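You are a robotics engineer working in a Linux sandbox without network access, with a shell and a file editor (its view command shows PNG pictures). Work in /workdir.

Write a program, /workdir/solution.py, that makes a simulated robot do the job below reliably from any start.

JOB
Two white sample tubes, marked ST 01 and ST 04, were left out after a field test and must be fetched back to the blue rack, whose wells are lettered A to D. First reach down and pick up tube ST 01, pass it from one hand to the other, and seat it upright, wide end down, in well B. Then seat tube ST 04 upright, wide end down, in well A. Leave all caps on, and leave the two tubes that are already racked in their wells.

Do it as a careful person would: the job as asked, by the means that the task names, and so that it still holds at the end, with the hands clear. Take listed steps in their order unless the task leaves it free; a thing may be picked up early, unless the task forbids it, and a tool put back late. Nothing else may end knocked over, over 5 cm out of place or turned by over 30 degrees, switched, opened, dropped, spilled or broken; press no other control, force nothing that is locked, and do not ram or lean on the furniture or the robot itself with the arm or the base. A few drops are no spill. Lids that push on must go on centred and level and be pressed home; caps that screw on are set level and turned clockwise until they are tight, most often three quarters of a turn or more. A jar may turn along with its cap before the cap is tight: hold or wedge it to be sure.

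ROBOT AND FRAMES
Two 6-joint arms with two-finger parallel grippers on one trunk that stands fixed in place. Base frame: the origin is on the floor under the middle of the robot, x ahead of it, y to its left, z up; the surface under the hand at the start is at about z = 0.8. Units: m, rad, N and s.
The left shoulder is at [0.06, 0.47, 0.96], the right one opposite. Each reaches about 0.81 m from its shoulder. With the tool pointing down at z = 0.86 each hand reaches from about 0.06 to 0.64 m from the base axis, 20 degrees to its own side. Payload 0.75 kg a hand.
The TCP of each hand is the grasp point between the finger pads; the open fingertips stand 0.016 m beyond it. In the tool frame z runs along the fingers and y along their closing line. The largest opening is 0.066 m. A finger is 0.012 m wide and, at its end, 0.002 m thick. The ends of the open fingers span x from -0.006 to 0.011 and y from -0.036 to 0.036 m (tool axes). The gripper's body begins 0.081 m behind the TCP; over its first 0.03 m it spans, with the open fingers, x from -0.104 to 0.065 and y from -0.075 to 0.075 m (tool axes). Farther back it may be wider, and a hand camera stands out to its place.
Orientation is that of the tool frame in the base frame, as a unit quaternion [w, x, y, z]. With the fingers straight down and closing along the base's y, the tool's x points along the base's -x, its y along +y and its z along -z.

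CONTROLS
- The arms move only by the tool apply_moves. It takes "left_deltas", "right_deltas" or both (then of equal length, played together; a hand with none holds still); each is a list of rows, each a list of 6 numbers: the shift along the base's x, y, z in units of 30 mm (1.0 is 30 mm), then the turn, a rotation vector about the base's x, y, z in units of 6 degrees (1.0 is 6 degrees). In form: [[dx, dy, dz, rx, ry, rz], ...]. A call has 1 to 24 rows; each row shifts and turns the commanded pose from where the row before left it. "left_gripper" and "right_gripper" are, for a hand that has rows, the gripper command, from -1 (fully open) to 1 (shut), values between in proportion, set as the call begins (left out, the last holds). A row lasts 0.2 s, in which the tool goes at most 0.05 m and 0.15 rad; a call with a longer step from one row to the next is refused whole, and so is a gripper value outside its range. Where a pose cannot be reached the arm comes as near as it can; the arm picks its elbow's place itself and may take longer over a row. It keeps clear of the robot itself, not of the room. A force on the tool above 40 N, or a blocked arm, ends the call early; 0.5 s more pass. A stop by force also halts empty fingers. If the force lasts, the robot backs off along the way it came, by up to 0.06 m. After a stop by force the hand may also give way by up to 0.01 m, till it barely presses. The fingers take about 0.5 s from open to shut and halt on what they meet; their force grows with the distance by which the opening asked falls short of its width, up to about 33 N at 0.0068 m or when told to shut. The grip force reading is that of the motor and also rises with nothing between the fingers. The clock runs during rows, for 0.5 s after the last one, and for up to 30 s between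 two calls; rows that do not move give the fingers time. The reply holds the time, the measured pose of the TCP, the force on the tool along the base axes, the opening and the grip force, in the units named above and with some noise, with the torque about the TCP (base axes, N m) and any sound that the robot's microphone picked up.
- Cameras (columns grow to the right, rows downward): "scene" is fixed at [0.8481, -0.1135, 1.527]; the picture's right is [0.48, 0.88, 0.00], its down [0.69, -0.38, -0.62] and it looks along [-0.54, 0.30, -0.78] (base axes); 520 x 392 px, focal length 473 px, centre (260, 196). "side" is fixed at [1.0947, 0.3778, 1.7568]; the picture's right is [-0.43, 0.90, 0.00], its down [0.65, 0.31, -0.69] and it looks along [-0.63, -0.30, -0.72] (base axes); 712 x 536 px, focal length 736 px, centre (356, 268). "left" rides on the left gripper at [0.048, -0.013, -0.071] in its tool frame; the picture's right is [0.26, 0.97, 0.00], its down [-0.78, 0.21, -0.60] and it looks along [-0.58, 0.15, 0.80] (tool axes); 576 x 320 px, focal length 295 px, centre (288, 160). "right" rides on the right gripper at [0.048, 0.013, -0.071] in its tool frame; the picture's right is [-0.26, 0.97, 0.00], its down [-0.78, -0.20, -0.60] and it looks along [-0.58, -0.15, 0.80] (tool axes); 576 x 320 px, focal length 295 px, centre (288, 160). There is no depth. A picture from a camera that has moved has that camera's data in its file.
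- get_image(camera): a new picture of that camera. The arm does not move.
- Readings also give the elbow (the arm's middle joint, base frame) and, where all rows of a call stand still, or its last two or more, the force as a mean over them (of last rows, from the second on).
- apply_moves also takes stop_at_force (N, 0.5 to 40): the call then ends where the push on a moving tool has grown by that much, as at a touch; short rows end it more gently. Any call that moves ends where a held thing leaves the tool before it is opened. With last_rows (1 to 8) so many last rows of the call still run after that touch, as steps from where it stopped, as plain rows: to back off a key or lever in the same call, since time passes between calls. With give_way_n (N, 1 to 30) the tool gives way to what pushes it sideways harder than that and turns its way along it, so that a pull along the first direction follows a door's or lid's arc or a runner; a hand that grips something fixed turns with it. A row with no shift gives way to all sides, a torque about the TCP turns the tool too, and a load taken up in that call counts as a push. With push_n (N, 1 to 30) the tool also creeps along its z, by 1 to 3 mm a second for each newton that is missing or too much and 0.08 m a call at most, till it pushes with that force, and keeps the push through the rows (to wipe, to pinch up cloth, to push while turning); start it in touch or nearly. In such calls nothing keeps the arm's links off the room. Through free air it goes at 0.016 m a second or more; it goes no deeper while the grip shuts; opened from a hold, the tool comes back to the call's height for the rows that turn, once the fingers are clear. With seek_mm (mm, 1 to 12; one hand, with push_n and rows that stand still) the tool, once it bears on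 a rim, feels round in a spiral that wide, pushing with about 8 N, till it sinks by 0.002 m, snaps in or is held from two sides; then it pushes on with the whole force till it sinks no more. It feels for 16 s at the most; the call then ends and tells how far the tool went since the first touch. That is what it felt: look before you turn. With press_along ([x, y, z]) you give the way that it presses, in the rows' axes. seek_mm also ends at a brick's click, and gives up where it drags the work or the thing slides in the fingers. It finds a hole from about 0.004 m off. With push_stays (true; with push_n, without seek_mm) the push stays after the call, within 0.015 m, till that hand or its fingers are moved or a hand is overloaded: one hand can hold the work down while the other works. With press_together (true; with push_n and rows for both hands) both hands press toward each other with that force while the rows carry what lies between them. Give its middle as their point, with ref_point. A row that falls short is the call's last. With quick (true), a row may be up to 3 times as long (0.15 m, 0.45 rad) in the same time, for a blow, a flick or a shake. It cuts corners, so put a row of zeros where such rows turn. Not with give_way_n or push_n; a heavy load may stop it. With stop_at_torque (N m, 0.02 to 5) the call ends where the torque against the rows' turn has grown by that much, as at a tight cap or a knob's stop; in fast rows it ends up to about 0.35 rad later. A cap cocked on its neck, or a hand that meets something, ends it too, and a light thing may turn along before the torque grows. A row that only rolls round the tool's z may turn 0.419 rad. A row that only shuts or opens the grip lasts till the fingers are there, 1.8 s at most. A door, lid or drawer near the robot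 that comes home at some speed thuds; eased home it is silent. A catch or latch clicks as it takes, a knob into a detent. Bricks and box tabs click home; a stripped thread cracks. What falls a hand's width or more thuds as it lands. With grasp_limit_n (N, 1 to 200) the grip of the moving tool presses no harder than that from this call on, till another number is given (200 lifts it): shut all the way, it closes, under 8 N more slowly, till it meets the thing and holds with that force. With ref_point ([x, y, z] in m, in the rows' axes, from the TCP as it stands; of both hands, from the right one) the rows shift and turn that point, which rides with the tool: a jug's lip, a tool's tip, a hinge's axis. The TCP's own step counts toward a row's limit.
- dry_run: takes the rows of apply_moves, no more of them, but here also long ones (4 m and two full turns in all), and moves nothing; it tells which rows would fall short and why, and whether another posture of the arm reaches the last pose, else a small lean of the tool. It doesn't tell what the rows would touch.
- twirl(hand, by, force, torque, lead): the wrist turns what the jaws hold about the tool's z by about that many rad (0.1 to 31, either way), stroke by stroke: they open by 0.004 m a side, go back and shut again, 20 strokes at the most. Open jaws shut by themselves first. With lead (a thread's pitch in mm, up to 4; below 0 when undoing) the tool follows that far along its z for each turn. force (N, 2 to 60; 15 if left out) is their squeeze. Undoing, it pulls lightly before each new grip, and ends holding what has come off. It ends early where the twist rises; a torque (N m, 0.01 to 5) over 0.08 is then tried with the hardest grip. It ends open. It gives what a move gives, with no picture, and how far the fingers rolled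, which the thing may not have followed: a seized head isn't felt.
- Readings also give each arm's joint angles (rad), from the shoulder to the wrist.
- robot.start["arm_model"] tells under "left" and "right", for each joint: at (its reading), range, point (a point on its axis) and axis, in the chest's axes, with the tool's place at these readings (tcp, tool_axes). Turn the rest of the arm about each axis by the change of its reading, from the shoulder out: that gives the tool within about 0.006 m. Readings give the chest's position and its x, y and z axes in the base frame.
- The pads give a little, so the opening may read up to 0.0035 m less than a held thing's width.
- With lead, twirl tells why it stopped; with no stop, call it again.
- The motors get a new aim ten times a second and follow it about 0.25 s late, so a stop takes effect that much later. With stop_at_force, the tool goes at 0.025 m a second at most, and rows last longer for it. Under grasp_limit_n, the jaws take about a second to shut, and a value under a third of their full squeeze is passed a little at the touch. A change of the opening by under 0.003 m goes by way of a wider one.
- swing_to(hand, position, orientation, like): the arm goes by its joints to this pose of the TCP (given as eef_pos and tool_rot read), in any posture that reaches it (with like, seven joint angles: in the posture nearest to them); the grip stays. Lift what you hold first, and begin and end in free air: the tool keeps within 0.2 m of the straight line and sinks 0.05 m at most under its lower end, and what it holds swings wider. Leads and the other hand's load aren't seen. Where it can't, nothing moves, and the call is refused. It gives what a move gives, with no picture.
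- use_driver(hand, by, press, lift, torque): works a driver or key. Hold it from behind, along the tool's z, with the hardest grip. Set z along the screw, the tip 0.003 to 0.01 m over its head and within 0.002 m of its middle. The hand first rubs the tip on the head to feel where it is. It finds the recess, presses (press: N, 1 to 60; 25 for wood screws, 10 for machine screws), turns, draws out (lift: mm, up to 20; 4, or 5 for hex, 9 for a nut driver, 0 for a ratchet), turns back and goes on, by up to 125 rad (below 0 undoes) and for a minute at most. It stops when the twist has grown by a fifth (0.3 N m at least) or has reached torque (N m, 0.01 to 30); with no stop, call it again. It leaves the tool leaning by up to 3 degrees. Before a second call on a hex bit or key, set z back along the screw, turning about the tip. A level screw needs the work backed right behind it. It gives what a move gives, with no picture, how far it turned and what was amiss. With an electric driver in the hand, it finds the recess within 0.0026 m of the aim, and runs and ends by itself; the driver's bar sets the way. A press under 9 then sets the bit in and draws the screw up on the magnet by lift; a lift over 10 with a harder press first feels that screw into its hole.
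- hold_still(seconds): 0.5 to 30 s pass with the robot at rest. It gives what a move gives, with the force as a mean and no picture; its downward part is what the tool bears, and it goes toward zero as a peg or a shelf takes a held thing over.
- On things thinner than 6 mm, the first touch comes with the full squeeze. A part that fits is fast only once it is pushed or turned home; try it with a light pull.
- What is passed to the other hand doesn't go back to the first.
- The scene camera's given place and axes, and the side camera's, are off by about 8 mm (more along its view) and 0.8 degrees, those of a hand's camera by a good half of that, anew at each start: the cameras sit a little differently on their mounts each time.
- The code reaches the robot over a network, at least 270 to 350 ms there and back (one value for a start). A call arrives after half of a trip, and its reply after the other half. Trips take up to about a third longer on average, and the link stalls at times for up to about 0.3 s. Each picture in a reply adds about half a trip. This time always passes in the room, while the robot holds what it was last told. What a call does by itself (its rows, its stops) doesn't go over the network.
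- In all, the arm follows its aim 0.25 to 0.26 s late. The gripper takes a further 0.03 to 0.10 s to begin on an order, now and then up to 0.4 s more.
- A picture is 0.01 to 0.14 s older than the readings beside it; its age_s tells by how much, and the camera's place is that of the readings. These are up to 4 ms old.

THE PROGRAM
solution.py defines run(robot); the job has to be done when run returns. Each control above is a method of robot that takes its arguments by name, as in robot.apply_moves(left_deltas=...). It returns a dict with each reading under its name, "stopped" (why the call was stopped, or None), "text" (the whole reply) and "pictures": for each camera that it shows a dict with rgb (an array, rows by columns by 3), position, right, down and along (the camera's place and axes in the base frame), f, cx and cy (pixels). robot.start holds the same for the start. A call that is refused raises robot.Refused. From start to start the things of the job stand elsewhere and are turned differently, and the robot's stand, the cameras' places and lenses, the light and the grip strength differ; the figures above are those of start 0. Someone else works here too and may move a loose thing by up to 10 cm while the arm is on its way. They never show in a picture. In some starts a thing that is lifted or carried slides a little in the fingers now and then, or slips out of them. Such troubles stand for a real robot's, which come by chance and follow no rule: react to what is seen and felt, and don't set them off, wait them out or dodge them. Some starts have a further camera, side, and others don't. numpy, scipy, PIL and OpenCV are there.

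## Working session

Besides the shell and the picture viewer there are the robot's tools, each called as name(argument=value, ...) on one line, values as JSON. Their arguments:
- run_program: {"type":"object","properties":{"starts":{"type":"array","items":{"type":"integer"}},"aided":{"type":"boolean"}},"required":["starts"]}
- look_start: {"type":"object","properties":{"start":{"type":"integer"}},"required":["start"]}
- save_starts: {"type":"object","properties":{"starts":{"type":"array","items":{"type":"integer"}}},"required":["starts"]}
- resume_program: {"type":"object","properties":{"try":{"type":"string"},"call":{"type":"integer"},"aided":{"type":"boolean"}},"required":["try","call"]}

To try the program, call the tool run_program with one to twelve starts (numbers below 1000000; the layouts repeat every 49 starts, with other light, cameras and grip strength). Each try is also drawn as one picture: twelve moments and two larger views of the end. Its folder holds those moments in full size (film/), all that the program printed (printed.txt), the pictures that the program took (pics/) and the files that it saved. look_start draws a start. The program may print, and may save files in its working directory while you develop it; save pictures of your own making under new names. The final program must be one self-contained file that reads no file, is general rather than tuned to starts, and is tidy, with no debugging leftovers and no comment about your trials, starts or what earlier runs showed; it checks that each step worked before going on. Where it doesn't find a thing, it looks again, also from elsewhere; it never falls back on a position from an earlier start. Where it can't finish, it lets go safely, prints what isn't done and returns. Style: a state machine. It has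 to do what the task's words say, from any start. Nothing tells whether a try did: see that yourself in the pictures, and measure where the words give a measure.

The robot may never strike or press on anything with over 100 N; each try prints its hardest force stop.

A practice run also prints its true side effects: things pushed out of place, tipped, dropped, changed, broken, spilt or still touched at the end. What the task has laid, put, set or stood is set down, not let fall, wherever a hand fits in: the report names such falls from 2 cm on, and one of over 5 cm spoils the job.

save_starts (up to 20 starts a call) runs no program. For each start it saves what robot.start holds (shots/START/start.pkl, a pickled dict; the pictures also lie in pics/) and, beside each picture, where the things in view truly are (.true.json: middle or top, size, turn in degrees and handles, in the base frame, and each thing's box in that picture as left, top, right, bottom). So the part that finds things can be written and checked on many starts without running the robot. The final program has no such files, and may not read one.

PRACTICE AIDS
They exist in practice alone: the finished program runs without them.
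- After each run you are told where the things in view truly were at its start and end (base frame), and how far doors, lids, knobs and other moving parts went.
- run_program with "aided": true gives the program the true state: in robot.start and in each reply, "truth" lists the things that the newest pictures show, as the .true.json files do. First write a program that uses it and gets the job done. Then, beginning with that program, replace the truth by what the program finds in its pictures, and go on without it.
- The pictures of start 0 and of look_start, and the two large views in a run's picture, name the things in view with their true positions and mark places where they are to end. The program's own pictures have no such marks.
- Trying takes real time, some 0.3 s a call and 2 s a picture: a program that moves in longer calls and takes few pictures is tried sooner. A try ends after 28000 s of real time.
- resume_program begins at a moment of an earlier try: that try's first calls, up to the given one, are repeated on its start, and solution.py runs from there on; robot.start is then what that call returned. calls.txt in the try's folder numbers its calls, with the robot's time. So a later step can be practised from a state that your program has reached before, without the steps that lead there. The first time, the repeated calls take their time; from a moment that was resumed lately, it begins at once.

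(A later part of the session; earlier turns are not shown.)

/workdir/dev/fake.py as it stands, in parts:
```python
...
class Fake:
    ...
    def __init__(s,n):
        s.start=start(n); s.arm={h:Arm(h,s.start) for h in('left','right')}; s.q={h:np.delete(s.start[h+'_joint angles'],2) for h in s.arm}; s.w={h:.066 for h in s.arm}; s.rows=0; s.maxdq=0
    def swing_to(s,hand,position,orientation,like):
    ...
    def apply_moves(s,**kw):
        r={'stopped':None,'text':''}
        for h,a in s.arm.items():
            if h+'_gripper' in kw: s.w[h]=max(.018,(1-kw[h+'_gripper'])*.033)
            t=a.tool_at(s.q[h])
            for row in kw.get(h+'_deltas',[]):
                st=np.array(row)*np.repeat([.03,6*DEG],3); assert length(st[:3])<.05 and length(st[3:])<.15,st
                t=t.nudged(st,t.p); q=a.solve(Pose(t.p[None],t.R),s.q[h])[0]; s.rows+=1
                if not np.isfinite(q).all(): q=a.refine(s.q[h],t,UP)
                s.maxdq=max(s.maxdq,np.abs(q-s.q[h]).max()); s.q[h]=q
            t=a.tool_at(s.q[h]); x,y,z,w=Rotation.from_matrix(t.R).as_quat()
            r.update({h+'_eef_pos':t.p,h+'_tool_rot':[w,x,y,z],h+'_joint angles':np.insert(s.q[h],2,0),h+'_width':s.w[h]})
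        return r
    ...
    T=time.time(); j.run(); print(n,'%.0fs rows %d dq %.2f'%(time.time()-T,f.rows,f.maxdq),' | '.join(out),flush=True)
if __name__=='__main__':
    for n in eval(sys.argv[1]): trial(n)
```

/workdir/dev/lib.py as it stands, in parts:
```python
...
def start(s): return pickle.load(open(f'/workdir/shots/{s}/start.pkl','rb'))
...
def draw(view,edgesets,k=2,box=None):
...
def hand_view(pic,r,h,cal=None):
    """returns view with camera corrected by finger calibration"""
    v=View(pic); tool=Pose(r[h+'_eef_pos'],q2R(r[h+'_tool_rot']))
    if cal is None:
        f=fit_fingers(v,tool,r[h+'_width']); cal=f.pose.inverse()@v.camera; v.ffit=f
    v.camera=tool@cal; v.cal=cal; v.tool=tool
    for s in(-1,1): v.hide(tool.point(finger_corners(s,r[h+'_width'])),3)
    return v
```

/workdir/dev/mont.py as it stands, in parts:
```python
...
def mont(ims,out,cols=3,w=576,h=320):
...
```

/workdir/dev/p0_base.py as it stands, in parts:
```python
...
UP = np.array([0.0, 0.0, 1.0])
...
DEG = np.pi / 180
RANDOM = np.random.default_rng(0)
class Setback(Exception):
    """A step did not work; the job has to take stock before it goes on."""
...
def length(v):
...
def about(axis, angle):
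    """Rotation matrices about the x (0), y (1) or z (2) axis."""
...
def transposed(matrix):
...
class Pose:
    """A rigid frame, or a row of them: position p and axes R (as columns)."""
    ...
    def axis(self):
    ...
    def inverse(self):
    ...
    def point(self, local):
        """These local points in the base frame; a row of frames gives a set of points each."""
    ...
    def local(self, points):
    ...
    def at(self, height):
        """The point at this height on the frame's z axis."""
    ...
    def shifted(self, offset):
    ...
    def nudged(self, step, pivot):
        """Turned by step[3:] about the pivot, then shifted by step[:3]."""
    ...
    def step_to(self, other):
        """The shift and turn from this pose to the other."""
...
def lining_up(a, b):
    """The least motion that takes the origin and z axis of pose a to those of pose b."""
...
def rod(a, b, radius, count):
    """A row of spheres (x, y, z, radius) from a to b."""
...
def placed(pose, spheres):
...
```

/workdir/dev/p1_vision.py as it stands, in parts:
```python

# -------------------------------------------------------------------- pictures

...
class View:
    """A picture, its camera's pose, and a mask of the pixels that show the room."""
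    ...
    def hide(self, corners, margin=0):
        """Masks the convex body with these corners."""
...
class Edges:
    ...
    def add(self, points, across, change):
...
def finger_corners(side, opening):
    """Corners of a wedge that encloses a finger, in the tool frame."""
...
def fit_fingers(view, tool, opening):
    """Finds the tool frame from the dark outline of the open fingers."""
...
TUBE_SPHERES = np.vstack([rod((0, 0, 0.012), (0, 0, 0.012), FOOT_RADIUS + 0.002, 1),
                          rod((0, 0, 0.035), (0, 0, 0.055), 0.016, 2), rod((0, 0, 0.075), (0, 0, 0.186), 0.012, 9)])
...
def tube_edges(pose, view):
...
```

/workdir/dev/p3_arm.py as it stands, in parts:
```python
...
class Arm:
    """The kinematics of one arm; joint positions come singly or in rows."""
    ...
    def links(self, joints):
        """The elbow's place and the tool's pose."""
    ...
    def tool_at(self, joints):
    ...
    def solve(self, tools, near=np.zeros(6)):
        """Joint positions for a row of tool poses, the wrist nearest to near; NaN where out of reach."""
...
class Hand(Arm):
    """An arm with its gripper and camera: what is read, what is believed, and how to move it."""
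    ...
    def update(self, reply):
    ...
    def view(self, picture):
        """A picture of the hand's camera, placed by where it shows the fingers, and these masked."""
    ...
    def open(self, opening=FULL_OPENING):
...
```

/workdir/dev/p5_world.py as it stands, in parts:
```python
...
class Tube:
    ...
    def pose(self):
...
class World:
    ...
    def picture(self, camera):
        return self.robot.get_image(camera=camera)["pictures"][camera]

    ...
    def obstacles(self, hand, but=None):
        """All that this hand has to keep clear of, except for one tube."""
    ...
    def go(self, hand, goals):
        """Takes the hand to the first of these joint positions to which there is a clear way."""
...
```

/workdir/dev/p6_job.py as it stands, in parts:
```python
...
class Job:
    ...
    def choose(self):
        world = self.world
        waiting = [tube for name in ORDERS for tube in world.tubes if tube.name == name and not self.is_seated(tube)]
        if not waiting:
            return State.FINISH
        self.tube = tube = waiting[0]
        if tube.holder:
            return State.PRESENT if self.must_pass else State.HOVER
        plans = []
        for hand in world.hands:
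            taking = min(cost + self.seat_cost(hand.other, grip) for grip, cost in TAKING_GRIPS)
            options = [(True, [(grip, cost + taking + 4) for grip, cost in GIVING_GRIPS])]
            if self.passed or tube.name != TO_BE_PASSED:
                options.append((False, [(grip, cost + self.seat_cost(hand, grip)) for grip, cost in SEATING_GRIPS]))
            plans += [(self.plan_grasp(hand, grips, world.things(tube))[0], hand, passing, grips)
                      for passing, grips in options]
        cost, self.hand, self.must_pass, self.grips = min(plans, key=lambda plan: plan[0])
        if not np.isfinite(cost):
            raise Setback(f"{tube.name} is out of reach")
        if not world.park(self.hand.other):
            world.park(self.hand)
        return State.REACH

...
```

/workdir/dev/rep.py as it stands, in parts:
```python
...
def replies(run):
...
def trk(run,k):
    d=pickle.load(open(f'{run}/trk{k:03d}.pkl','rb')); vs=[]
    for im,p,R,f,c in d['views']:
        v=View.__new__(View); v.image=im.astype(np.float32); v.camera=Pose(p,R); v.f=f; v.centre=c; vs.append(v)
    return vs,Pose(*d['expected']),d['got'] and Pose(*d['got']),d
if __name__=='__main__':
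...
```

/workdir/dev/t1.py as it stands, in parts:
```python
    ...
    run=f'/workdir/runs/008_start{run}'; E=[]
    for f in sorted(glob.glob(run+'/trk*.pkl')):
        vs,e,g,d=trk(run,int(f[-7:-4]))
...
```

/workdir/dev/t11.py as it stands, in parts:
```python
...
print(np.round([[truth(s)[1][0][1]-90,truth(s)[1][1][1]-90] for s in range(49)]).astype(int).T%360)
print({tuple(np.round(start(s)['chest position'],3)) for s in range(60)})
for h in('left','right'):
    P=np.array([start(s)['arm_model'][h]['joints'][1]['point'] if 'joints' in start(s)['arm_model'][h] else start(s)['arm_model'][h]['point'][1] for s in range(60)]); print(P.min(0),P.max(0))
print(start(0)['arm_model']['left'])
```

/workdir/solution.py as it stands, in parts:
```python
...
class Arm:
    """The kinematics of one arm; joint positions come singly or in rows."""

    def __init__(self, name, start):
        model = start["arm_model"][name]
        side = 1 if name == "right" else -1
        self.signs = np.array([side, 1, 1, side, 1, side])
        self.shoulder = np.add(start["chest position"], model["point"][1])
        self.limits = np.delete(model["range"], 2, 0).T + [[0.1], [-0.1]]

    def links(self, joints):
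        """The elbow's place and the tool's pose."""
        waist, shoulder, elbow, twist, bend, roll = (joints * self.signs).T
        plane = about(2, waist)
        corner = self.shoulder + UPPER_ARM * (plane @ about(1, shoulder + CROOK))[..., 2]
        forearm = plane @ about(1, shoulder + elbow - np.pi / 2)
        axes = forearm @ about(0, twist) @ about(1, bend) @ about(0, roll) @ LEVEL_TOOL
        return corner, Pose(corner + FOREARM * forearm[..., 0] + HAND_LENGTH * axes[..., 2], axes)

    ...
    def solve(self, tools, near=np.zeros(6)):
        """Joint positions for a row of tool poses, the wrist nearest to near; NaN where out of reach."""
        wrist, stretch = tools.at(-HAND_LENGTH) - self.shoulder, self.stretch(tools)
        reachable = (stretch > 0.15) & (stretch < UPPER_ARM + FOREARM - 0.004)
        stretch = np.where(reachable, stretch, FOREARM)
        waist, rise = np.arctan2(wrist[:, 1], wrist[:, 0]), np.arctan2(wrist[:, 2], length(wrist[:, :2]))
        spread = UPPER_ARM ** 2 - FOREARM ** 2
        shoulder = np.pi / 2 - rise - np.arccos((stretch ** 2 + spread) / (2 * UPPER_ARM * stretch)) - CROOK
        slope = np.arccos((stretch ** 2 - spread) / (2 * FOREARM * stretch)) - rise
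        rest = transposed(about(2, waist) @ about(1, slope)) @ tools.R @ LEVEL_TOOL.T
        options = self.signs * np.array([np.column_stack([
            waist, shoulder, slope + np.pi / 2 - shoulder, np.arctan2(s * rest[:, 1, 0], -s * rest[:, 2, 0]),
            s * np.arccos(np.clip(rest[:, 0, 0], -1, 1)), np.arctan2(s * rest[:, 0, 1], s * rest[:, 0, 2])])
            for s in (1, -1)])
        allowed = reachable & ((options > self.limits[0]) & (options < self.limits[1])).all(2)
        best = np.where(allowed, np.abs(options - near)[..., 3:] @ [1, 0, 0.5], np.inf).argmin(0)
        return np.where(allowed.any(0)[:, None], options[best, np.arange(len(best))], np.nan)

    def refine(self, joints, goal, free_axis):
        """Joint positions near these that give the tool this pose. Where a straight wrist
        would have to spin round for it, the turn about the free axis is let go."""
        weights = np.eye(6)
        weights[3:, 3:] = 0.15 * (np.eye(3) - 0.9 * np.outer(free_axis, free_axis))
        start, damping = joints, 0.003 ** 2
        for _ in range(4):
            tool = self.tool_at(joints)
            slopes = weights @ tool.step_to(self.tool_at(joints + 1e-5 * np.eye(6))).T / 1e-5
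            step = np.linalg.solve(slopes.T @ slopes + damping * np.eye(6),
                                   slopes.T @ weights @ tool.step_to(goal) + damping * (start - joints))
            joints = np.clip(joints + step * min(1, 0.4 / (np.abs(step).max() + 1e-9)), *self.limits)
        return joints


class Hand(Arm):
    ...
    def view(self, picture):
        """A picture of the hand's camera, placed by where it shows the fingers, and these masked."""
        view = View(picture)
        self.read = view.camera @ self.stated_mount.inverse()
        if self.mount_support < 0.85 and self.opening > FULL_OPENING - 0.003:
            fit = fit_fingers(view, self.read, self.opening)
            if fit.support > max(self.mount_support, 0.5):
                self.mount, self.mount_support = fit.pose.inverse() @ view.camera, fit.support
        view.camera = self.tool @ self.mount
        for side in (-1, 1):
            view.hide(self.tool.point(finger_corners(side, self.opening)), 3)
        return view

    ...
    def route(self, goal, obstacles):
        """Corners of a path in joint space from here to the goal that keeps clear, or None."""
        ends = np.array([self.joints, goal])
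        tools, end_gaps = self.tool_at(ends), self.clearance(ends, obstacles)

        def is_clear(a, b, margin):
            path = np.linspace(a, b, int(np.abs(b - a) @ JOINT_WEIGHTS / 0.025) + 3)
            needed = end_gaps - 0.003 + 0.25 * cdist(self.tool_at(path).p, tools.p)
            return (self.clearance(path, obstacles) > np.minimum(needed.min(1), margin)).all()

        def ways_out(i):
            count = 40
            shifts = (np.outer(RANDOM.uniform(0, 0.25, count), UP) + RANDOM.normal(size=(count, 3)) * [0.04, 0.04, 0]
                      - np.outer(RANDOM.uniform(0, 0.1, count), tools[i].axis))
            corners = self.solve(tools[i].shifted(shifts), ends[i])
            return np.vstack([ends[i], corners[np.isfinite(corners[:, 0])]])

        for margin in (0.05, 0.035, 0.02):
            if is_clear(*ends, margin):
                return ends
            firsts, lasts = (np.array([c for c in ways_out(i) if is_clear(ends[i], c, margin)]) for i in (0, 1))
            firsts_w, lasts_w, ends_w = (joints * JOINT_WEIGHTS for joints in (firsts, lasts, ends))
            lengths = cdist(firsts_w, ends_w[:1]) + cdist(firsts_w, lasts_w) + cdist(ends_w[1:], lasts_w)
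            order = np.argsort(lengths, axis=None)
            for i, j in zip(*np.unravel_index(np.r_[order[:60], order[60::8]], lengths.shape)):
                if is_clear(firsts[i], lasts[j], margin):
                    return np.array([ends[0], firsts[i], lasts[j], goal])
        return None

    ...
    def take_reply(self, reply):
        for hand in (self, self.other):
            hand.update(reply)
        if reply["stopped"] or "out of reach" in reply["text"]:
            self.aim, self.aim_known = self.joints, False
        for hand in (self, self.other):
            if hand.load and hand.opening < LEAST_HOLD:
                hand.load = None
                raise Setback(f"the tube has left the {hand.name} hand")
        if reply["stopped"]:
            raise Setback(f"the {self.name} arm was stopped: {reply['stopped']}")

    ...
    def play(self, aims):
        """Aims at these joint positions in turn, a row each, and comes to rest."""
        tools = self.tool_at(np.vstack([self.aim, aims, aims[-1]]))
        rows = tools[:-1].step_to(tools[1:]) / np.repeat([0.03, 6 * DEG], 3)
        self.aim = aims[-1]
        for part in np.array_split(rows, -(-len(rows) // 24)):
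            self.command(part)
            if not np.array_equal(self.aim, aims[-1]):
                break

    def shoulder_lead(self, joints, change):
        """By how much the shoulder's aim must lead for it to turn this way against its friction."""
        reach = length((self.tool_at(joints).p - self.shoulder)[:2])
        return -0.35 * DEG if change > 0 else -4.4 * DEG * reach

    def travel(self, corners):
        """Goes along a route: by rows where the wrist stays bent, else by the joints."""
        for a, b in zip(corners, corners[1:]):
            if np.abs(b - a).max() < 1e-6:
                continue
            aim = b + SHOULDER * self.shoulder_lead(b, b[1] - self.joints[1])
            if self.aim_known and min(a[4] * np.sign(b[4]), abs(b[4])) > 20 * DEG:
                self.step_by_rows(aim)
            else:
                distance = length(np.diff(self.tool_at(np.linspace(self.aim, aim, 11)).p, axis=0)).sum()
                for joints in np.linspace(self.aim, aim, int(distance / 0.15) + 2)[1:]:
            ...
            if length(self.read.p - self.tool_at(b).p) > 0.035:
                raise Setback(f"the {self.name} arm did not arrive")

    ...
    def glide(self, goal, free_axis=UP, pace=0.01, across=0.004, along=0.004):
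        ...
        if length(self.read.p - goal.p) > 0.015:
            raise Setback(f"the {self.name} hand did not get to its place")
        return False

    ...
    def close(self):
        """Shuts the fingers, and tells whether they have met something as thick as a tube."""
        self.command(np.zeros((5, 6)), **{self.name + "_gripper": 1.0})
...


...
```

View /workdir/dev/m0.png

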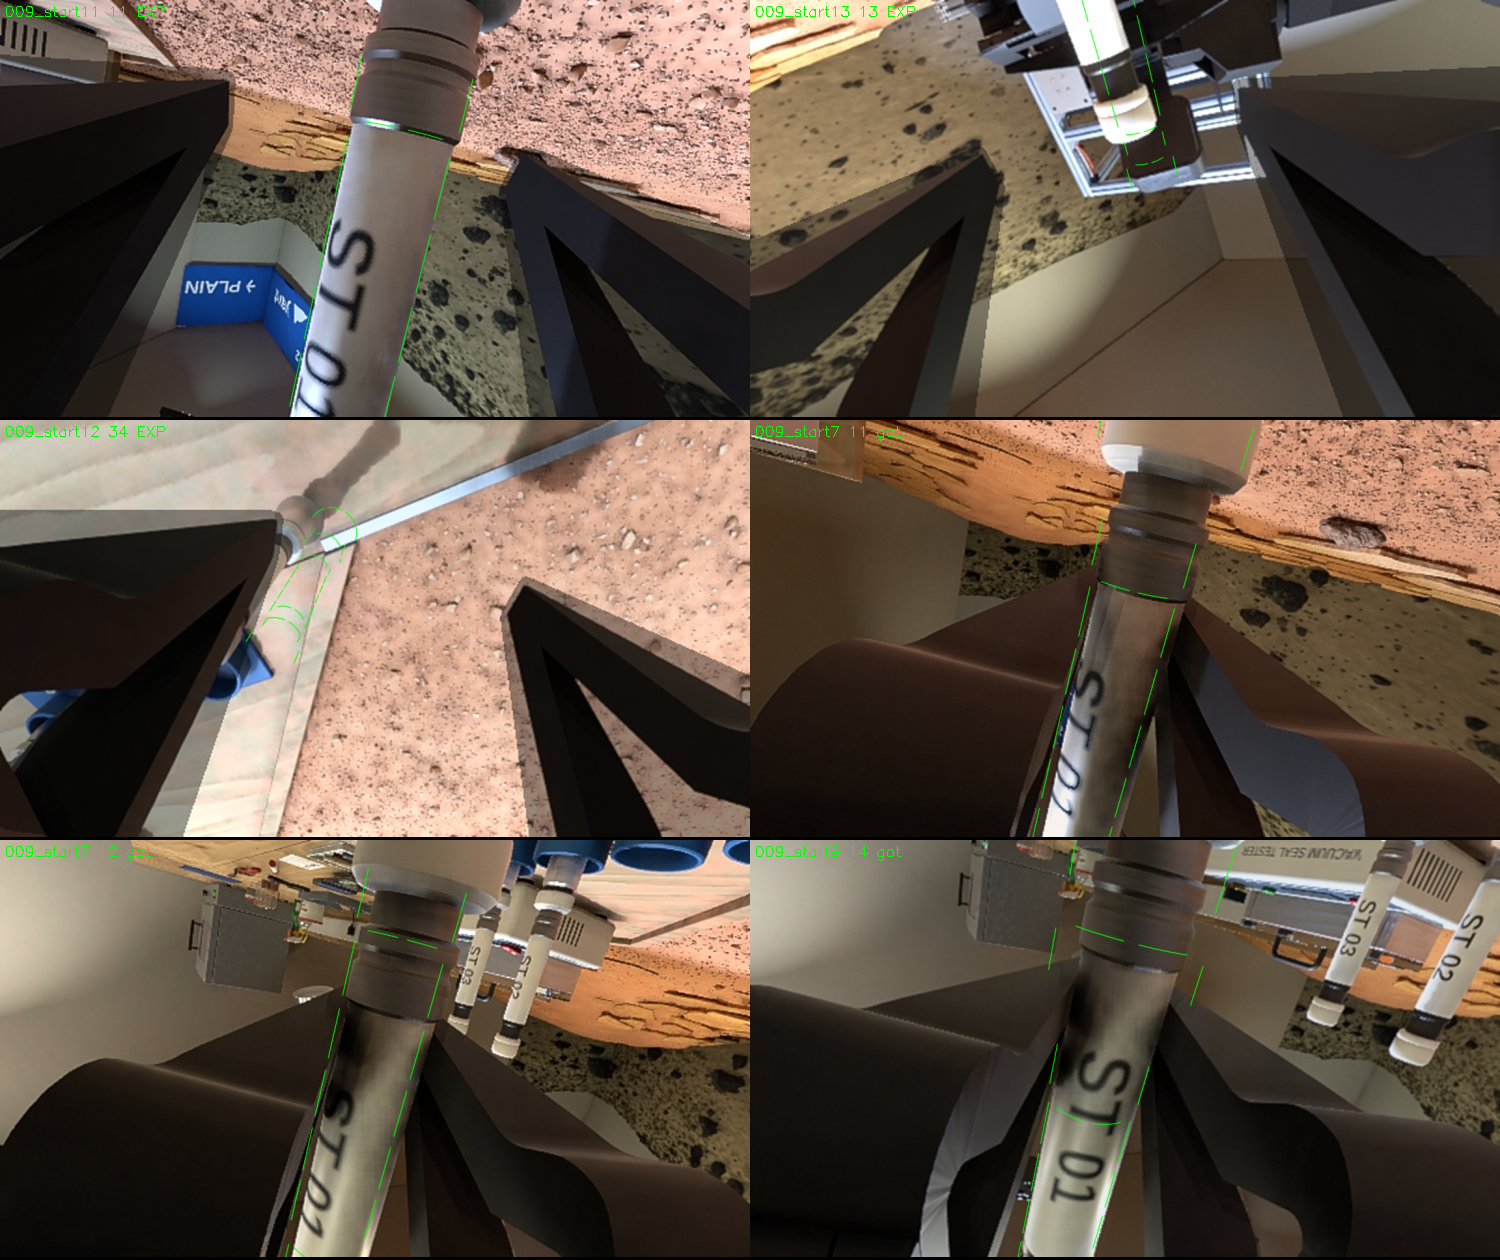

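```bash
cd /workdir/dev; cat > t3.py <<'E'
from rep import *
class Rb: pass
def dataset(run):
    R=replies(run); rb=Rb(); rb.start=R[0]; H={h:Hand(rb,h) for h in('left','right')}
    T={}
    for f in sorted(glob.glob(run+'/trk*.pkl')):
        d=pickle.load(open(f,'rb'))
        if 'shift' in d: T.setdefault(d['views'][0][0][...,:3].tobytes()[:30000],[]).append({k:v for k,v in d.items() if k!='truth'}|{'views':[v[1:] for v in d['views']]})
    out={h:[] for h in H}
    for i,(n,kw,r) in enumerate(R[1:],1):
        if n!='get_image':
            for h in H.values(): h.update(r)
        elif kw['camera'] in H:
            h=H[kw['camera']]; pic=r['pictures'][h.name]; h.view(pic)
            for d in T.get(np.asarray(pic['rgb'])[...,:3].astype(np.uint8).tobytes()[:30000],[])[:2]:
                cam=Pose(*d['views'][0][:2]); e=Pose(*d['expected'])
                if len(d['views'])>1: out[h.name].append(dict(i=i,q=h.joints,read=h.read,mount=h.mount,kind='rack',tool=cam@h.mount.inverse(),at=e.p)); break
                elif d['got'] and abs(e.p[2]-.8)<1e-6 and e.axis[2]>.99999: out[h.name].append(dict(i=i,q=h.joints,read=h.read,mount=h.mount,kind='tube',local=h.mount@cam.inverse()@Pose(*d['got']),true=e))
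    return H,out
D={}
for run in sorted(glob.glob('/workdir/runs/00[89]_start*')):
    H,o=dataset(run)
    for h in o: D[run[14:],h]=o[h]
    print(run,[len(v) for v in o.values()],flush=True)
for v in D.values():
    for o in v:
        for k in o:
            if isinstance(o[k],Pose): o[k]=(o[k].p,o[k].R)
pickle.dump(D,open('errs.pkl','wb'))
E
python t3.py
```

```text
/workdir/runs/008_start1 [14, 7]
/workdir/runs/008_start2 [17, 27]
/workdir/runs/008_start3 [14, 6]
/workdir/runs/008_start4 [3, 0]
/workdir/runs/008_start5 [12, 1]
/workdir/runs/008_start6 [16, 5]
/workdir/runs/009_start10 [20, 7]
/workdir/runs/009_start11 [7, 0]
/workdir/runs/009_start12 [13, 11]
/workdir/runs/009_start13 [15, 6]
/workdir/runs/009_start14 [25, 9]
/workdir/runs/009_start15 [14, 6]
/workdir/runs/009_start4 [18, 6]
/workdir/runs/009_start7 [15, 6]
/workdir/runs/009_start8 [9, 6]
/workdir/runs/009_start9 [13, 6]
```

```bash
cd /workdir/dev; cat > t4.py <<'E'
from lib import *
from scipy.optimize import least_squares
D=pickle.load(open('errs.pkl','rb')); A={h:Arm(h,start(0)) for h in('left','right')}
for v in D.values():
    for o in v:
        for k in o:
            if isinstance(o[k],tuple): o[k]=Pose(*o[k])
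def obs_pts(o):
    # points in tool frame and their true places
    if o['kind']=='rack':
        P=o['at']+np.array([[0,0,0],[0,-.1,0],[0,0,.1]]); return o['tool'].local(P),P
    hs=np.array([.05,.17]); return o['local'].at(hs),o['true'].at(hs)
def axes_torque(a,q):
    t=a.tool_at(q); J=t.step_to(a.tool_at(q+1e-5*np.eye(6)))/1e-5
    el,_=a.links(q); el2=a.links(q+1e-5*np.eye(6))[0]
    w=(a.tool_at(q+1e-5*np.eye(6)).at(-.11)[:,2]-t.at(-.11)[2])/1e-5
    return J,-(w+ .6*(el2[:,2]-el[2])/1e-5)
def design(a,o):
    L,P=obs_pts(o); B=o['read'].point(L); J,tau=axes_torque(a,o['q'])
    M=np.vstack([ (J[:,:3]+np.cross(J[:,3:],b-o['read'].p)).T for b in B])
    Rr=o['read'].R; Mt=np.vstack([np.hstack([Rr,np.cross(Rr.T,b-o['read'].p).T]) for b in B])
    return M,M*tau,Mt,np.tile(np.eye(3),(len(B),1)),(P-B).ravel()
S={}
for (run,h),v in D.items():
    keep=[]
    for o in v:
        if not keep or np.abs(o['q']-keep[-1]['q']).max()>.15: keep.append(o)
    if len(keep)>1: S[run,h]=[design(A[h],o) for o in keep]
if __name__=='__main__':
  # marginal likelihood fit of the priors
  from scipy.optimize import minimize
  def cov(v,x):
    sq,ss,st,sb,nq,nn=np.exp(x[:6]),np.exp(x[6:12]),np.exp(np.repeat(x[12:14],3)),np.exp(x[14]),np.exp(x[15:21]),np.exp(x[21])
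    X=np.vstack([np.hstack([M*sq,Ms*ss,Mt*st,Mb*sb]) for M,Ms,Mt,Mb,y in v]); K=X@X.T; i=0
    for M,Ms,Mt,Mb,y in v:
        n=len(y); K[i:i+n,i:i+n]+=(M*nq)@(M*nq).T+nn**2*np.eye(n); i+=n
    return K,np.concatenate([y-Ms@x[22:28] for M,Ms,Mt,Mb,y in v])
  def nll(x):
    t=0
    for v in S.values():
        K,y=cov(v,x); t+=.5*y@np.linalg.solve(K,y)+.5*np.linalg.slogdet(K)[1]
    return t
  x0=np.r_[np.log([.02]*6+[.01]*6+[.002,.01,.004]+[.005]*6+[.001]),np.zeros(6)]
  r=minimize(nll,x0,method='L-BFGS-B'); x=r.x
  print('offset deg',np.round(np.exp(x[:6])/DEG,2),'\nsag sd',np.round(np.exp(x[6:12])/DEG,2),'\nsag mean deg/m',np.round(x[22:28]/DEG,2),'\ntool',np.exp(x[12])*1e3,np.exp(x[13])/DEG,'base',np.exp(x[14])*1e3,'\nnoise',np.round(np.exp(x[15:21])/DEG,2),np.exp(x[21])*1e3)
  e0,e1,e2=[],[],[]
  for v in S.values():
    K,y=cov(v,x); i=0
    for k,d in enumerate(v):
        n=len(d[4])
        if k:
            e0.append(length(d[4][:3])); e1.append(length((y[i:i+n]-K[i:i+n,:i]@np.linalg.solve(K[:i,:i],y[:i]))[:3]))
            p=v[k-1]; X=p[2]*np.repeat([.02,.05],3); c=X.T@np.linalg.solve(X@X.T+1e-6*np.eye(len(X)),p[4]); e2.append(length((d[4]-(d[2]*np.repeat([.02,.05],3))@c)[:3]))
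        i+=n
  for nm,e in (('none',e0),('last const',e2),('gp',e1)): print(nm,len(e),np.round(1e3*np.percentile(e,[50,75,90,100]),1))
E
python t4.py
```

```text
offset deg [0.93 0.   0.38 2.08 1.7  1.93] 
sag sd [0.57 0.   0.01 0.37 3.64 0.57] 
sag mean deg/m [ 0.    0.23  0.3  -0.72  8.56  0.  ] 
tool 1.8767949124762306 0.350885570019425 base 7.205430048855382 
noise [0.1  0.25 0.16 0.09 0.29 0.  ] 0.8878489958727486
none 137 [12.1 18.7 24.6 37.9]
last const 137 [ 7.9 17.5 25.3 53.1]
gp 137 [ 3.   4.8  7.9 13.9]
```

```bash
cd /workdir/dev; cat > t2.py <<'E'
from rep import *
ims=[]
for run,k in eval(sys.argv[1]):
    vs,e,g,d=trk('/workdir/runs/'+run,k)
    for v in vs: ims.append((draw(v,[tube_edges(g or e,v)],4,25),f'{run[4:]} {k} {"got" if g else "EXP"}'))
c=int(sys.argv[2]) if len(sys.argv)>2 else 2
mont(ims,'/workdir/dev/m0.png',c,1500//c,int(1500//c*1.2))
E
python t2.py "[('009_start10',20),('009_start10',21),('009_start10',22),('009_start10',23)]" 4
```

```text
(no output)
```

View /workdir/dev/m0.png

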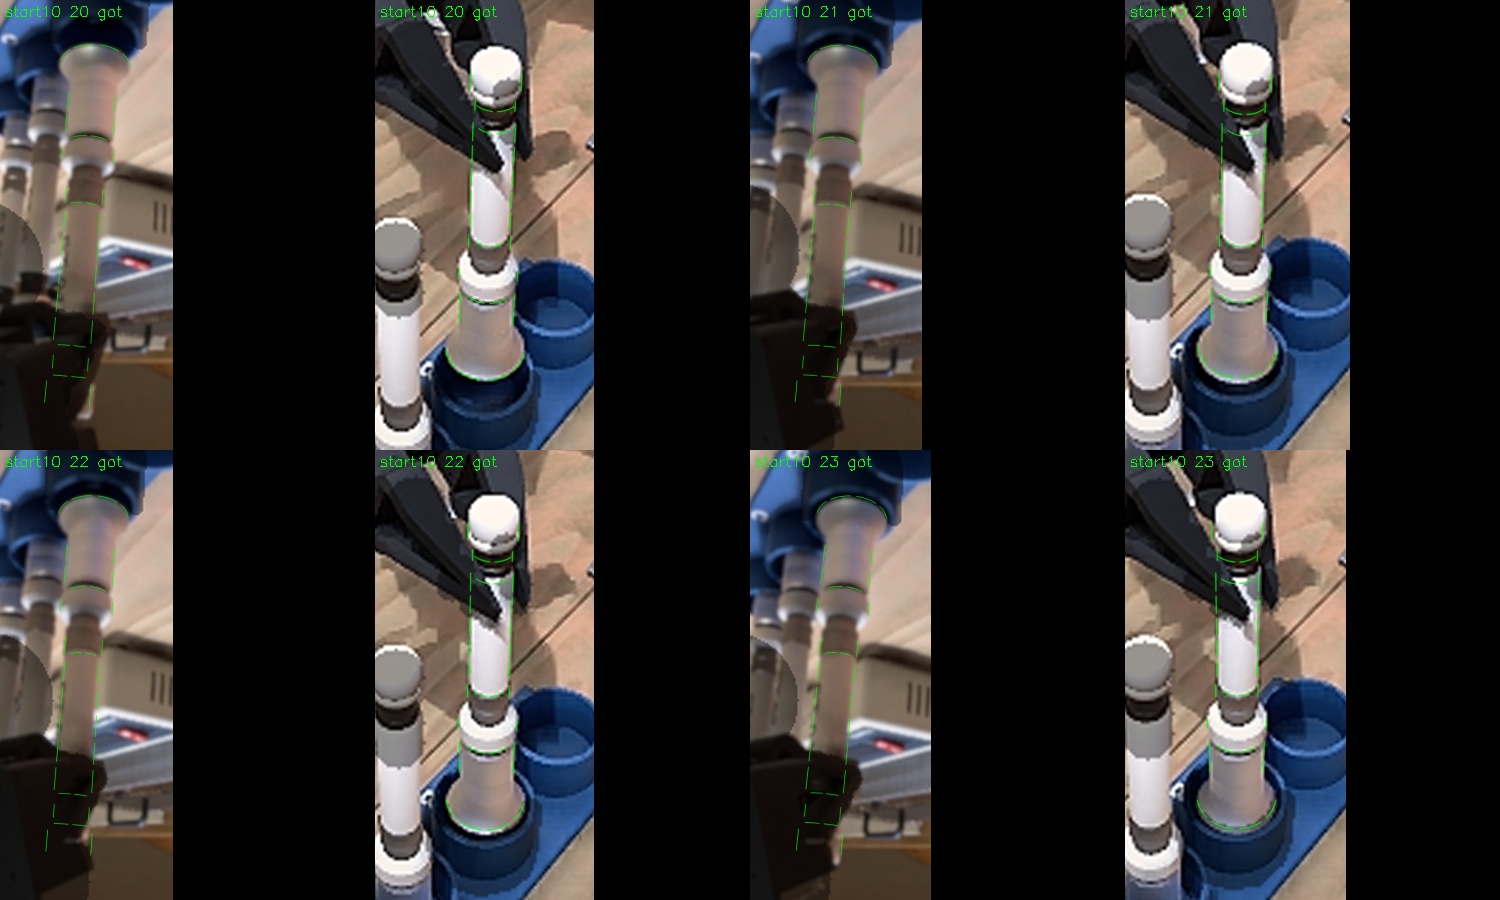

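```bash
cd /workdir; cp -r dev dev_v1; ls shots/*/pics/000_side.png | wc -l; for r in runs/00[89]_*; do ls $r/pics | grep -c side; done | tr '\n' ' '
cat > dev/p3_arm.py <<'E'

# ------------------------------------------------------------------------- arms

UPPER_ARM, CROOK = np.hypot(0.3, 0.06), np.arctan2(0.06, 0.3)
FOREARM, HAND_LENGTH = 0.3, 0.1997
LEVEL_TOOL = about(1, np.pi / 2)  # fingers along the base's x, camera underneath
JOINT_WEIGHTS = np.array([0.5, 0.45, 0.35, 0.12, 0.2, 0.08])
SHOULDER = np.eye(6)[1]
LEAD_LIMITS = np.array([[-0.7, -3.8, -1.8], [0.7, 0.5, 1.2]]) * DEG  # of waist, shoulder and elbow
FLAW_DOUBT = np.diag(np.r_[np.array([1.0, 0.4, 0.5, 2.1, 1.9, 2.0]) * DEG, [0.007] * 3] ** 2)
FULL_OPENING, NARROW_OPENING, LEAST_HOLD = 0.066, 0.04, 0.007
FINGER_SPHERES = np.array([
    (0.004, 0.001, 0.011, 0.005), (0.003, 0.003, 0.001, 0.008), (-0.003, 0.006, -0.013, 0.008),
    (0.010, 0.006, -0.013, 0.008), (-0.005, 0.008, -0.028, 0.011), (0.012, 0.008, -0.028, 0.011),
    (-0.009, 0.012, -0.046, 0.014), (0.015, 0.012, -0.046, 0.014), (0.003, 0.014, -0.068, 0.022)])
PALM_SPHERES = np.vstack(
    [rod((x, -0.06, -0.098), (x, 0.06, -0.098), 0.021, 6) for x in (-0.008, 0.02, 0.048)]
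    + [rod((-0.083, 0, -0.105), (-0.035, 0, -0.105), 0.031, 3), rod((0, 0, -0.13), (0, 0, -0.2), 0.042, 3)])


class Arm:
    """The kinematics of one arm; joint positions come singly or in rows."""

    def __init__(self, name, start):
        model = start["arm_model"][name]
        side = 1 if name == "right" else -1
        self.signs = np.array([side, 1, 1, side, 1, side])
        self.stated_shoulder = np.add(start["chest position"], model["point"][1])
        self.limits = np.delete(model["range"], 2, 0).T + [[0.1], [-0.1]]
        self.flaws = np.zeros(9)  # how far the six joints and the shoulder's place are off their readings

    @property
    def shoulder(self):
        return self.stated_shoulder + self.flaws[6:]

    def links(self, joints):
        """The elbow's place and the tool's pose."""
        waist, shoulder, elbow, twist, bend, roll = ((joints + self.flaws[:6]) * self.signs).T
        plane = about(2, waist)
        corner = self.shoulder + UPPER_ARM * (plane @ about(1, shoulder + CROOK))[..., 2]
        forearm = plane @ about(1, shoulder + elbow - np.pi / 2)
        axes = forearm @ about(0, twist) @ about(1, bend) @ about(0, roll) @ LEVEL_TOOL
        return corner, Pose(corner + FOREARM * forearm[..., 0] + HAND_LENGTH * axes[..., 2], axes)

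    def tool_at(self, joints):
        return self.links(joints)[1]

    def stretch(self, tools):
        return length(tools.at(-HAND_LENGTH) - self.shoulder)

    def span(self, a, b):
        """How far the tool goes and turns at most on the way between two joint positions."""
        tools = self.tool_at(np.linspace(a, b, 11))
        return 10 * length(tools[:-1].step_to(tools[1:]).reshape(-1, 2, 3)).max(0)

    def solve(self, tools, near=np.zeros(6)):
        """Joint positions for a row of tool poses, the wrist nearest to near; NaN where out of reach."""
        wrist, stretch = tools.at(-HAND_LENGTH) - self.shoulder, self.stretch(tools)
        reachable = (stretch > 0.15) & (stretch < UPPER_ARM + FOREARM - 0.004)
        stretch = np.where(reachable, stretch, FOREARM)
        waist, rise = np.arctan2(wrist[:, 1], wrist[:, 0]), np.arctan2(wrist[:, 2], length(wrist[:, :2]))
        spread = UPPER_ARM ** 2 - FOREARM ** 2
        shoulder = np.pi / 2 - rise - np.arccos((stretch ** 2 + spread) / (2 * UPPER_ARM * stretch)) - CROOK
        slope = np.arccos((stretch ** 2 - spread) / (2 * FOREARM * stretch)) - rise
        rest = transposed(about(2, waist) @ about(1, slope)) @ tools.R @ LEVEL_TOOL.T
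        options = self.signs * np.array([np.column_stack([
            waist, shoulder, slope + np.pi / 2 - shoulder, np.arctan2(s * rest[:, 1, 0], -s * rest[:, 2, 0]),
            s * np.arccos(np.clip(rest[:, 0, 0], -1, 1)), np.arctan2(s * rest[:, 0, 1], s * rest[:, 0, 2])])
            for s in (1, -1)]) - self.flaws[:6]
        allowed = reachable & ((options > self.limits[0]) & (options < self.limits[1])).all(2)
        best = np.where(allowed, np.abs(options - near)[..., 3:] @ [1, 0, 0.5], np.inf).argmin(0)
        return np.where(allowed.any(0)[:, None], options[best, np.arange(len(best))], np.nan)

    def refine(self, joints, goal, free_axis):
        """Joint positions near these that give the tool this pose. Where a straight wrist
        would have to spin round for it, the turn about the free axis is let go."""
        weights = np.eye(6)
        weights[3:, 3:] = 0.15 * (np.eye(3) - 0.9 * np.outer(free_axis, free_axis))
        start, damping = joints, 0.003 ** 2
        for _ in range(4):
            tool = self.tool_at(joints)
            slopes = weights @ tool.step_to(self.tool_at(joints + 1e-5 * np.eye(6))).T / 1e-5
            step = np.linalg.solve(slopes.T @ slopes + damping * np.eye(6),
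                                   slopes.T @ weights @ tool.step_to(goal) + damping * (start - joints))
            joints = np.clip(joints + step * min(1, 0.4 / (np.abs(step).max() + 1e-9)), *self.limits)
        return joints

    def straight_path(self, joints, step, free_axis, pace):
        """Joint positions that take the tool through this shift and turn, about a pace apart."""
        start, path = self.tool_at(joints), [joints]
        count = int(max(length(step[:3]) / pace, length(step[3:]) / 0.05)) + 1
        for part in np.arange(1, count + 1) / count:
            path.append(self.refine(path[-1], start.nudged(part * step, start.p), free_axis))
        return np.array(path)


class Hand(Arm):
    """An arm as it truly is, with its gripper and camera: what is known of it, and how to move it."""

    def __init__(self, robot, name):
        super().__init__(name, robot.start)
        self.robot, self.name, self.other = robot, name, None
        self.motors = Arm(name, robot.start)  # the arm as its motors tell it
        self.doubt = FLAW_DOUBT
        self.misfit = Pose()  # what the flaws leave unexplained in the present posture
        self.load = None      # the pose of a held tube in the tool frame
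        self.update(robot.start)
        self.aim, self.aim_known = self.joints, False  # the joint positions that are commanded
        self.mount = self.stated_mount = self.read.inverse() @ View(robot.start["pictures"][name]).camera
        self.mount_support = 0
        self.open_view = self.view(robot.start["pictures"][name])

    def update(self, reply):
        w, x, y, z = reply[self.name + "_tool_rot"]
        self.read = Pose(reply[self.name + "_eef_pos"], Rotation.from_quat([x, y, z, w]).as_matrix())
        self.joints = np.delete(reply[self.name + "_joint angles"], 2)
        self.opening = reply[self.name + "_width"]

    @property
    def tool(self):
        return self.read @ self.motors.tool_at(self.joints).inverse() @ self.tool_at(self.joints) @ self.misfit

    @property
    def held(self):
        return self.tool @ self.load

    def correct(self, camera, marks, noise):
        """Learns the arm's flaws from its camera's true pose, as found from marks at known places."""
        true_tool = camera @ self.mount.inverse()
        local, self.misfit = true_tool.local(marks), Pose()
        moves = self.tool_at(self.joints + 1e-5 * np.eye(6)).point(local) - self.tool_at(self.joints).point(local)
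        slopes = np.hstack([moves.reshape(6, -1).T / 1e-5, np.tile(np.eye(3), (len(marks), 1))])
        gain = np.linalg.solve(slopes @ self.doubt @ slopes.T + noise ** 2 * np.eye(marks.size), slopes @ self.doubt).T
        self.flaws = self.flaws + gain @ (marks - self.tool.point(local)).ravel()
        self.doubt = self.doubt - gain @ slopes @ self.doubt + 0.01 * FLAW_DOUBT
        self.misfit = self.tool.inverse() @ true_tool

    def view(self, picture):
        """A picture of the hand's camera, placed by where it shows the fingers, and these masked."""
        view = View(picture)
        self.read = view.camera @ self.stated_mount.inverse()
        if self.mount_support < 0.85 and self.opening > FULL_OPENING - 0.003:
            fit = fit_fingers(view, self.read, self.opening)
            if fit.support > max(self.mount_support, 0.5):
                self.mount, self.mount_support = fit.pose.inverse() @ view.camera, fit.support
        view.camera = self.tool @ self.mount
        for side in (-1, 1):
            view.hide(self.tool.point(finger_corners(side, self.opening)), 3)
        return view

    # The room that the arm takes up.

    def spheres(self, joints, opening=None, loaded=True):
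        finger = FINGER_SPHERES + [0, (opening or self.opening) / 2, 0, 0]
        parts = [finger, finger * [1, -1, 1, 1], PALM_SPHERES]
        if self.load and loaded:
            parts.append(placed(self.load, TUBE_SPHERES))
        elbow, tool = self.links(joints)
        forearm = rod(tool.at(-HAND_LENGTH), elbow, 0.04, 8)[..., 1:, :]
        return np.concatenate([placed(tool, np.vstack(parts)), forearm], -2)

    def clearance(self, joints, obstacles, opening=None, loaded=True):
        """For rows of joint positions: the least gap to the obstacles."""
        spheres = self.spheres(joints, opening, loaded)
        flat = spheres.reshape(-1, 4)
        gaps = (cdist(flat[:, :3], obstacles[:, :3]) - obstacles[:, 3]).min(1) - flat[:, 3]
        return gaps.reshape(spheres.shape[:2]).min(1)

    def route(self, goal, obstacles):
        """Corners of a path in joint space from here to the goal that keeps clear, or None."""
        ends = np.array([self.joints, goal])
        tools, end_gaps = self.tool_at(ends), self.clearance(ends, obstacles)

        def is_clear(a, b, margin):
            path = np.linspace(a, b, int(np.abs(b - a) @ JOINT_WEIGHTS / 0.025) + 3)
            needed = end_gaps - 0.003 + 0.25 * cdist(self.tool_at(path).p, tools.p)
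            return (self.clearance(path, obstacles) > np.minimum(needed.min(1), margin)).all()

        def ways_out(i):
            count = 40
            shifts = (np.outer(RANDOM.uniform(0, 0.25, count), UP) + RANDOM.normal(size=(count, 3)) * [0.04, 0.04, 0]
                      - np.outer(RANDOM.uniform(0, 0.1, count), tools[i].axis))
            corners = self.solve(tools[i].shifted(shifts), ends[i])
            return np.vstack([ends[i], corners[np.isfinite(corners[:, 0])]])

        for margin in (0.05, 0.035, 0.02):
            if is_clear(*ends, margin):
                return ends
            firsts, lasts = (np.array([ends[i]] + [c for c in ways_out(i)[1:] if is_clear(ends[i], c, margin)])
                             for i in (0, 1))
            firsts_w, lasts_w, ends_w = (joints * JOINT_WEIGHTS for joints in (firsts, lasts, ends))
            lengths = cdist(firsts_w, ends_w[:1]) + cdist(firsts_w, lasts_w) + cdist(ends_w[1:], lasts_w)
            order = np.argsort(lengths, axis=None)
            for i, j in zip(*np.unravel_index(np.r_[order[:60], order[60::8]], lengths.shape)):
                if is_clear(firsts[i], lasts[j], margin):
                    return np.unique([ends[0], firsts[i], lasts[j], goal], axis=0, return_index=True)
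        return None

    # Moving.

    def take_reply(self, reply):
        for hand in (self, self.other):
            hand.update(reply)
        if reply["stopped"] or "out of reach" in reply["text"]:
            self.aim, self.aim_known = self.joints, False
        for hand in (self, self.other):
            if hand.load and hand.opening < LEAST_HOLD:
                hand.load = None
                raise Setback(f"the tube has left the {hand.name} hand")
        if reply["stopped"]:
            raise Setback(f"the {self.name} arm was stopped: {reply['stopped']}")

    def command(self, rows, **options):
        self.take_reply(self.robot.apply_moves(**{self.name + "_deltas": np.round(rows, 4).tolist()}, **options))

    def play(self, aims):
        """Aims at these joint positions in turn, a row each, and comes to rest."""
        tools = self.motors.tool_at(np.vstack([self.aim, aims, aims[-1]]))
        rows = tools[:-1].step_to(tools[1:]) / np.repeat([0.03, 6 * DEG], 3)
        self.aim = aims[-1]
        for part in np.array_split(rows, -(-len(rows) // 24)):
            self.command(part)
            if not np.array_equal(self.aim, aims[-1]):
                break

    def shoulder_lead(self, joints, change):
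        """By how much the shoulder's aim must lead for it to turn this way against its friction."""
        reach = length((self.tool_at(joints).p - self.shoulder)[:2])
        return -0.35 * DEG if change > 0 else -4.4 * DEG * reach

    def travel(self, goal):
        """Goes evenly to these joint positions: by rows where the wrist stays bent, else by swings."""
        aim = goal + SHOULDER * self.shoulder_lead(goal, goal[1] - self.joints[1])
        self.misfit = Pose()
        if self.aim_known and min(self.aim[4] * np.sign(aim[4]), abs(aim[4])) > 20 * DEG:
            self.ease(aim)
        else:
            for joints in np.linspace(self.aim, aim, int(self.span(self.aim, aim)[0] / 0.15) + 2)[1:]:
                self.swing(joints)
        if length(self.tool.p - self.tool_at(goal).p) > 0.035:
            raise Setback(f"the {self.name} arm did not arrive")

    def ease(self, aim):
        shift, angle = self.span(self.aim, aim)
        count = max(shift / (0.018 if self.load else 0.028), angle / 0.1, np.abs(aim - self.aim).max() / 0.12)
        evenly = np.linspace(0, 1, int(1.2 * count) + 2)[1:]
        self.play(self.aim + np.outer(0.7 * evenly + 0.15 * (1 - np.cos(np.pi * evenly)), aim - self.aim))

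    def swing(self, aim):
        tool = self.motors.tool_at(aim)
        x, y, z, w = Rotation.from_matrix(tool.R).as_quat().tolist()
        try:
            reply = self.robot.swing_to(hand=self.name, position=tool.p.tolist(), orientation=[w, x, y, z],
                                        like=np.insert(aim, 2, 0).tolist())
        except self.robot.Refused:
            self.ease(aim)
        else:
            self.aim, self.aim_known = aim, True
            self.take_reply(reply)

    def glide(self, goal, free_axis=UP, pace=0.01, across=0.004, along=0.004):
        """Goes straight to a tool pose, till the tool, or the foot of its tube, is within these
        misses across and along the free axis. It never pushes hard."""
        marks = np.array([self.load.p, self.load.at(0.08)] if self.load else [(0, 0, 0), (0.08, 0, 0)])
        for attempt in range(6):
            step = self.tool.step_to(goal)
            misses = goal.point(marks) - self.tool.point(marks)
            level = abs(step[:3] @ free_axis) < along
            if level and (length(np.cross(misses, free_axis)) < [across, across + 0.0012]).all():
                return
            if attempt:
                step[3:] -= (step[3:] @ free_axis) * free_axis
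                step[:3] -= level * (step[:3] @ free_axis) * free_axis
            path = self.straight_path(self.joints, step, free_axis, pace)
            lead, change = self.aim - self.joints, path[-1, 1] - path[0, 1]
            if abs(change) > 0.2 * DEG:
                wanted = self.shoulder_lead(path[0], change)
                lead[1] = max(lead[1], wanted) if change > 0 else min(lead[1], wanted)
            if self.aim_known:
                lead[:3] = np.clip(lead[:3], *LEAD_LIMITS)
            self.play(path + lead)
        if length(self.tool.p - goal.p) > 0.015:
            raise Setback(f"the {self.name} hand did not get to its place")

    def open(self, opening=FULL_OPENING):
        self.load = None
        if abs(self.opening - opening) > 0.004:
            self.command(np.zeros((3, 6)), **{self.name + "_gripper": 1 - 2 * opening / FULL_OPENING})

    def close(self):
        """Shuts the fingers, and tells whether they have met something as thick as a tube."""
        self.command(np.zeros((5, 6)), **{self.name + "_gripper": 1.0})
        return LEAST_HOLD < self.opening < 0.03
E
python - <<'E'
def sub(f,a,b,c=1):
    s=open(f).read(); assert a in s,(f,a); open(f,'w').write(s.replace(a,b,c))
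f='/workdir/dev/p3_arm.py'
sub(f,"return np.unique([ends[0], firsts[i], lasts[j], goal], axis=0, return_index=True)","return np.array([ends[0], firsts[i], lasts[j], goal])[[True, i > 0, j > 0, True]]")
sub(f,"""            return np.vstack([ends[i], corners[np.isfinite(corners[:, 0])]])
""","""            return np.array([ends[i]] + [c for c in corners if np.isfinite(c[0]) and is_clear(ends[i], c, margin)])
""")
sub(f,"def ways_out(i):","def ways_out(i, margin):")
sub(f,"""            firsts, lasts = (np.array([ends[i]] + [c for c in ways_out(i)[1:] if is_clear(ends[i], c, margin)])
                             for i in (0, 1))
""","""            firsts, lasts = ways_out(0, margin), ways_out(1, margin)
""")
E
cat > dev/t5.py <<'E'
from lib import *
D=pickle.load(open('errs.pkl','rb'))
class Rb: pass
rb=Rb(); rb.start=start(0); H={h:Hand(rb,h) for h in('left','right')}
for noise in (.002,.003,.005):
  E=[]; M=[]
  for (run,h),v in D.items():
    H_=H[h]; H_.flaws=np.zeros(9); H_.doubt=FLAW_DOUBT; last=None
    for o in v:
        o={k:Pose(*x) if isinstance(x,tuple) else x for k,x in o.items()}
        new=last is None or np.abs(o['q']-last).max()>.15
        H_.joints,H_.read,H_.mount=o['q'],o['read'],o['mount']
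        if new: H_.misfit=Pose()
        if o['kind']=='rack': marks=o['at']+np.array([[0,0,0],[0,-.1,0],[0,0,.1]]); tool=o['tool']
        else: marks=o['true'].at(np.array([.05,.17])); tool=lining_up(H_.tool@o['local'],o['true'])@H_.tool
        if new and last is not None: E.append(length(H_.tool.point(tool.local(marks))-marks)[0])
        if new: last=o['q']
        H_.correct(tool@H_.mount,marks,noise); M.append(length(H_.misfit.p))
  print(noise,len(E),np.round(1e3*np.percentile(E,[50,75,90,100]),1),np.round(1e3*np.percentile(M,[50,90,100]),1))
E
cd dev; python t5.py
```

```text
60
4 40 6 4 24 6 8 30 18 6 4 12 4 6 20 12 0.002 137 [ 3.   5.7  7.7 12.4] [ 1.8  4.8 25.9]
0.003 137 [ 3.1  5.4  8.3 14.4] [ 2.1  5.5 29.8]
0.005 137 [ 3.4  5.5  9.1 22.9] [ 2.6  6.6 32.2]
```

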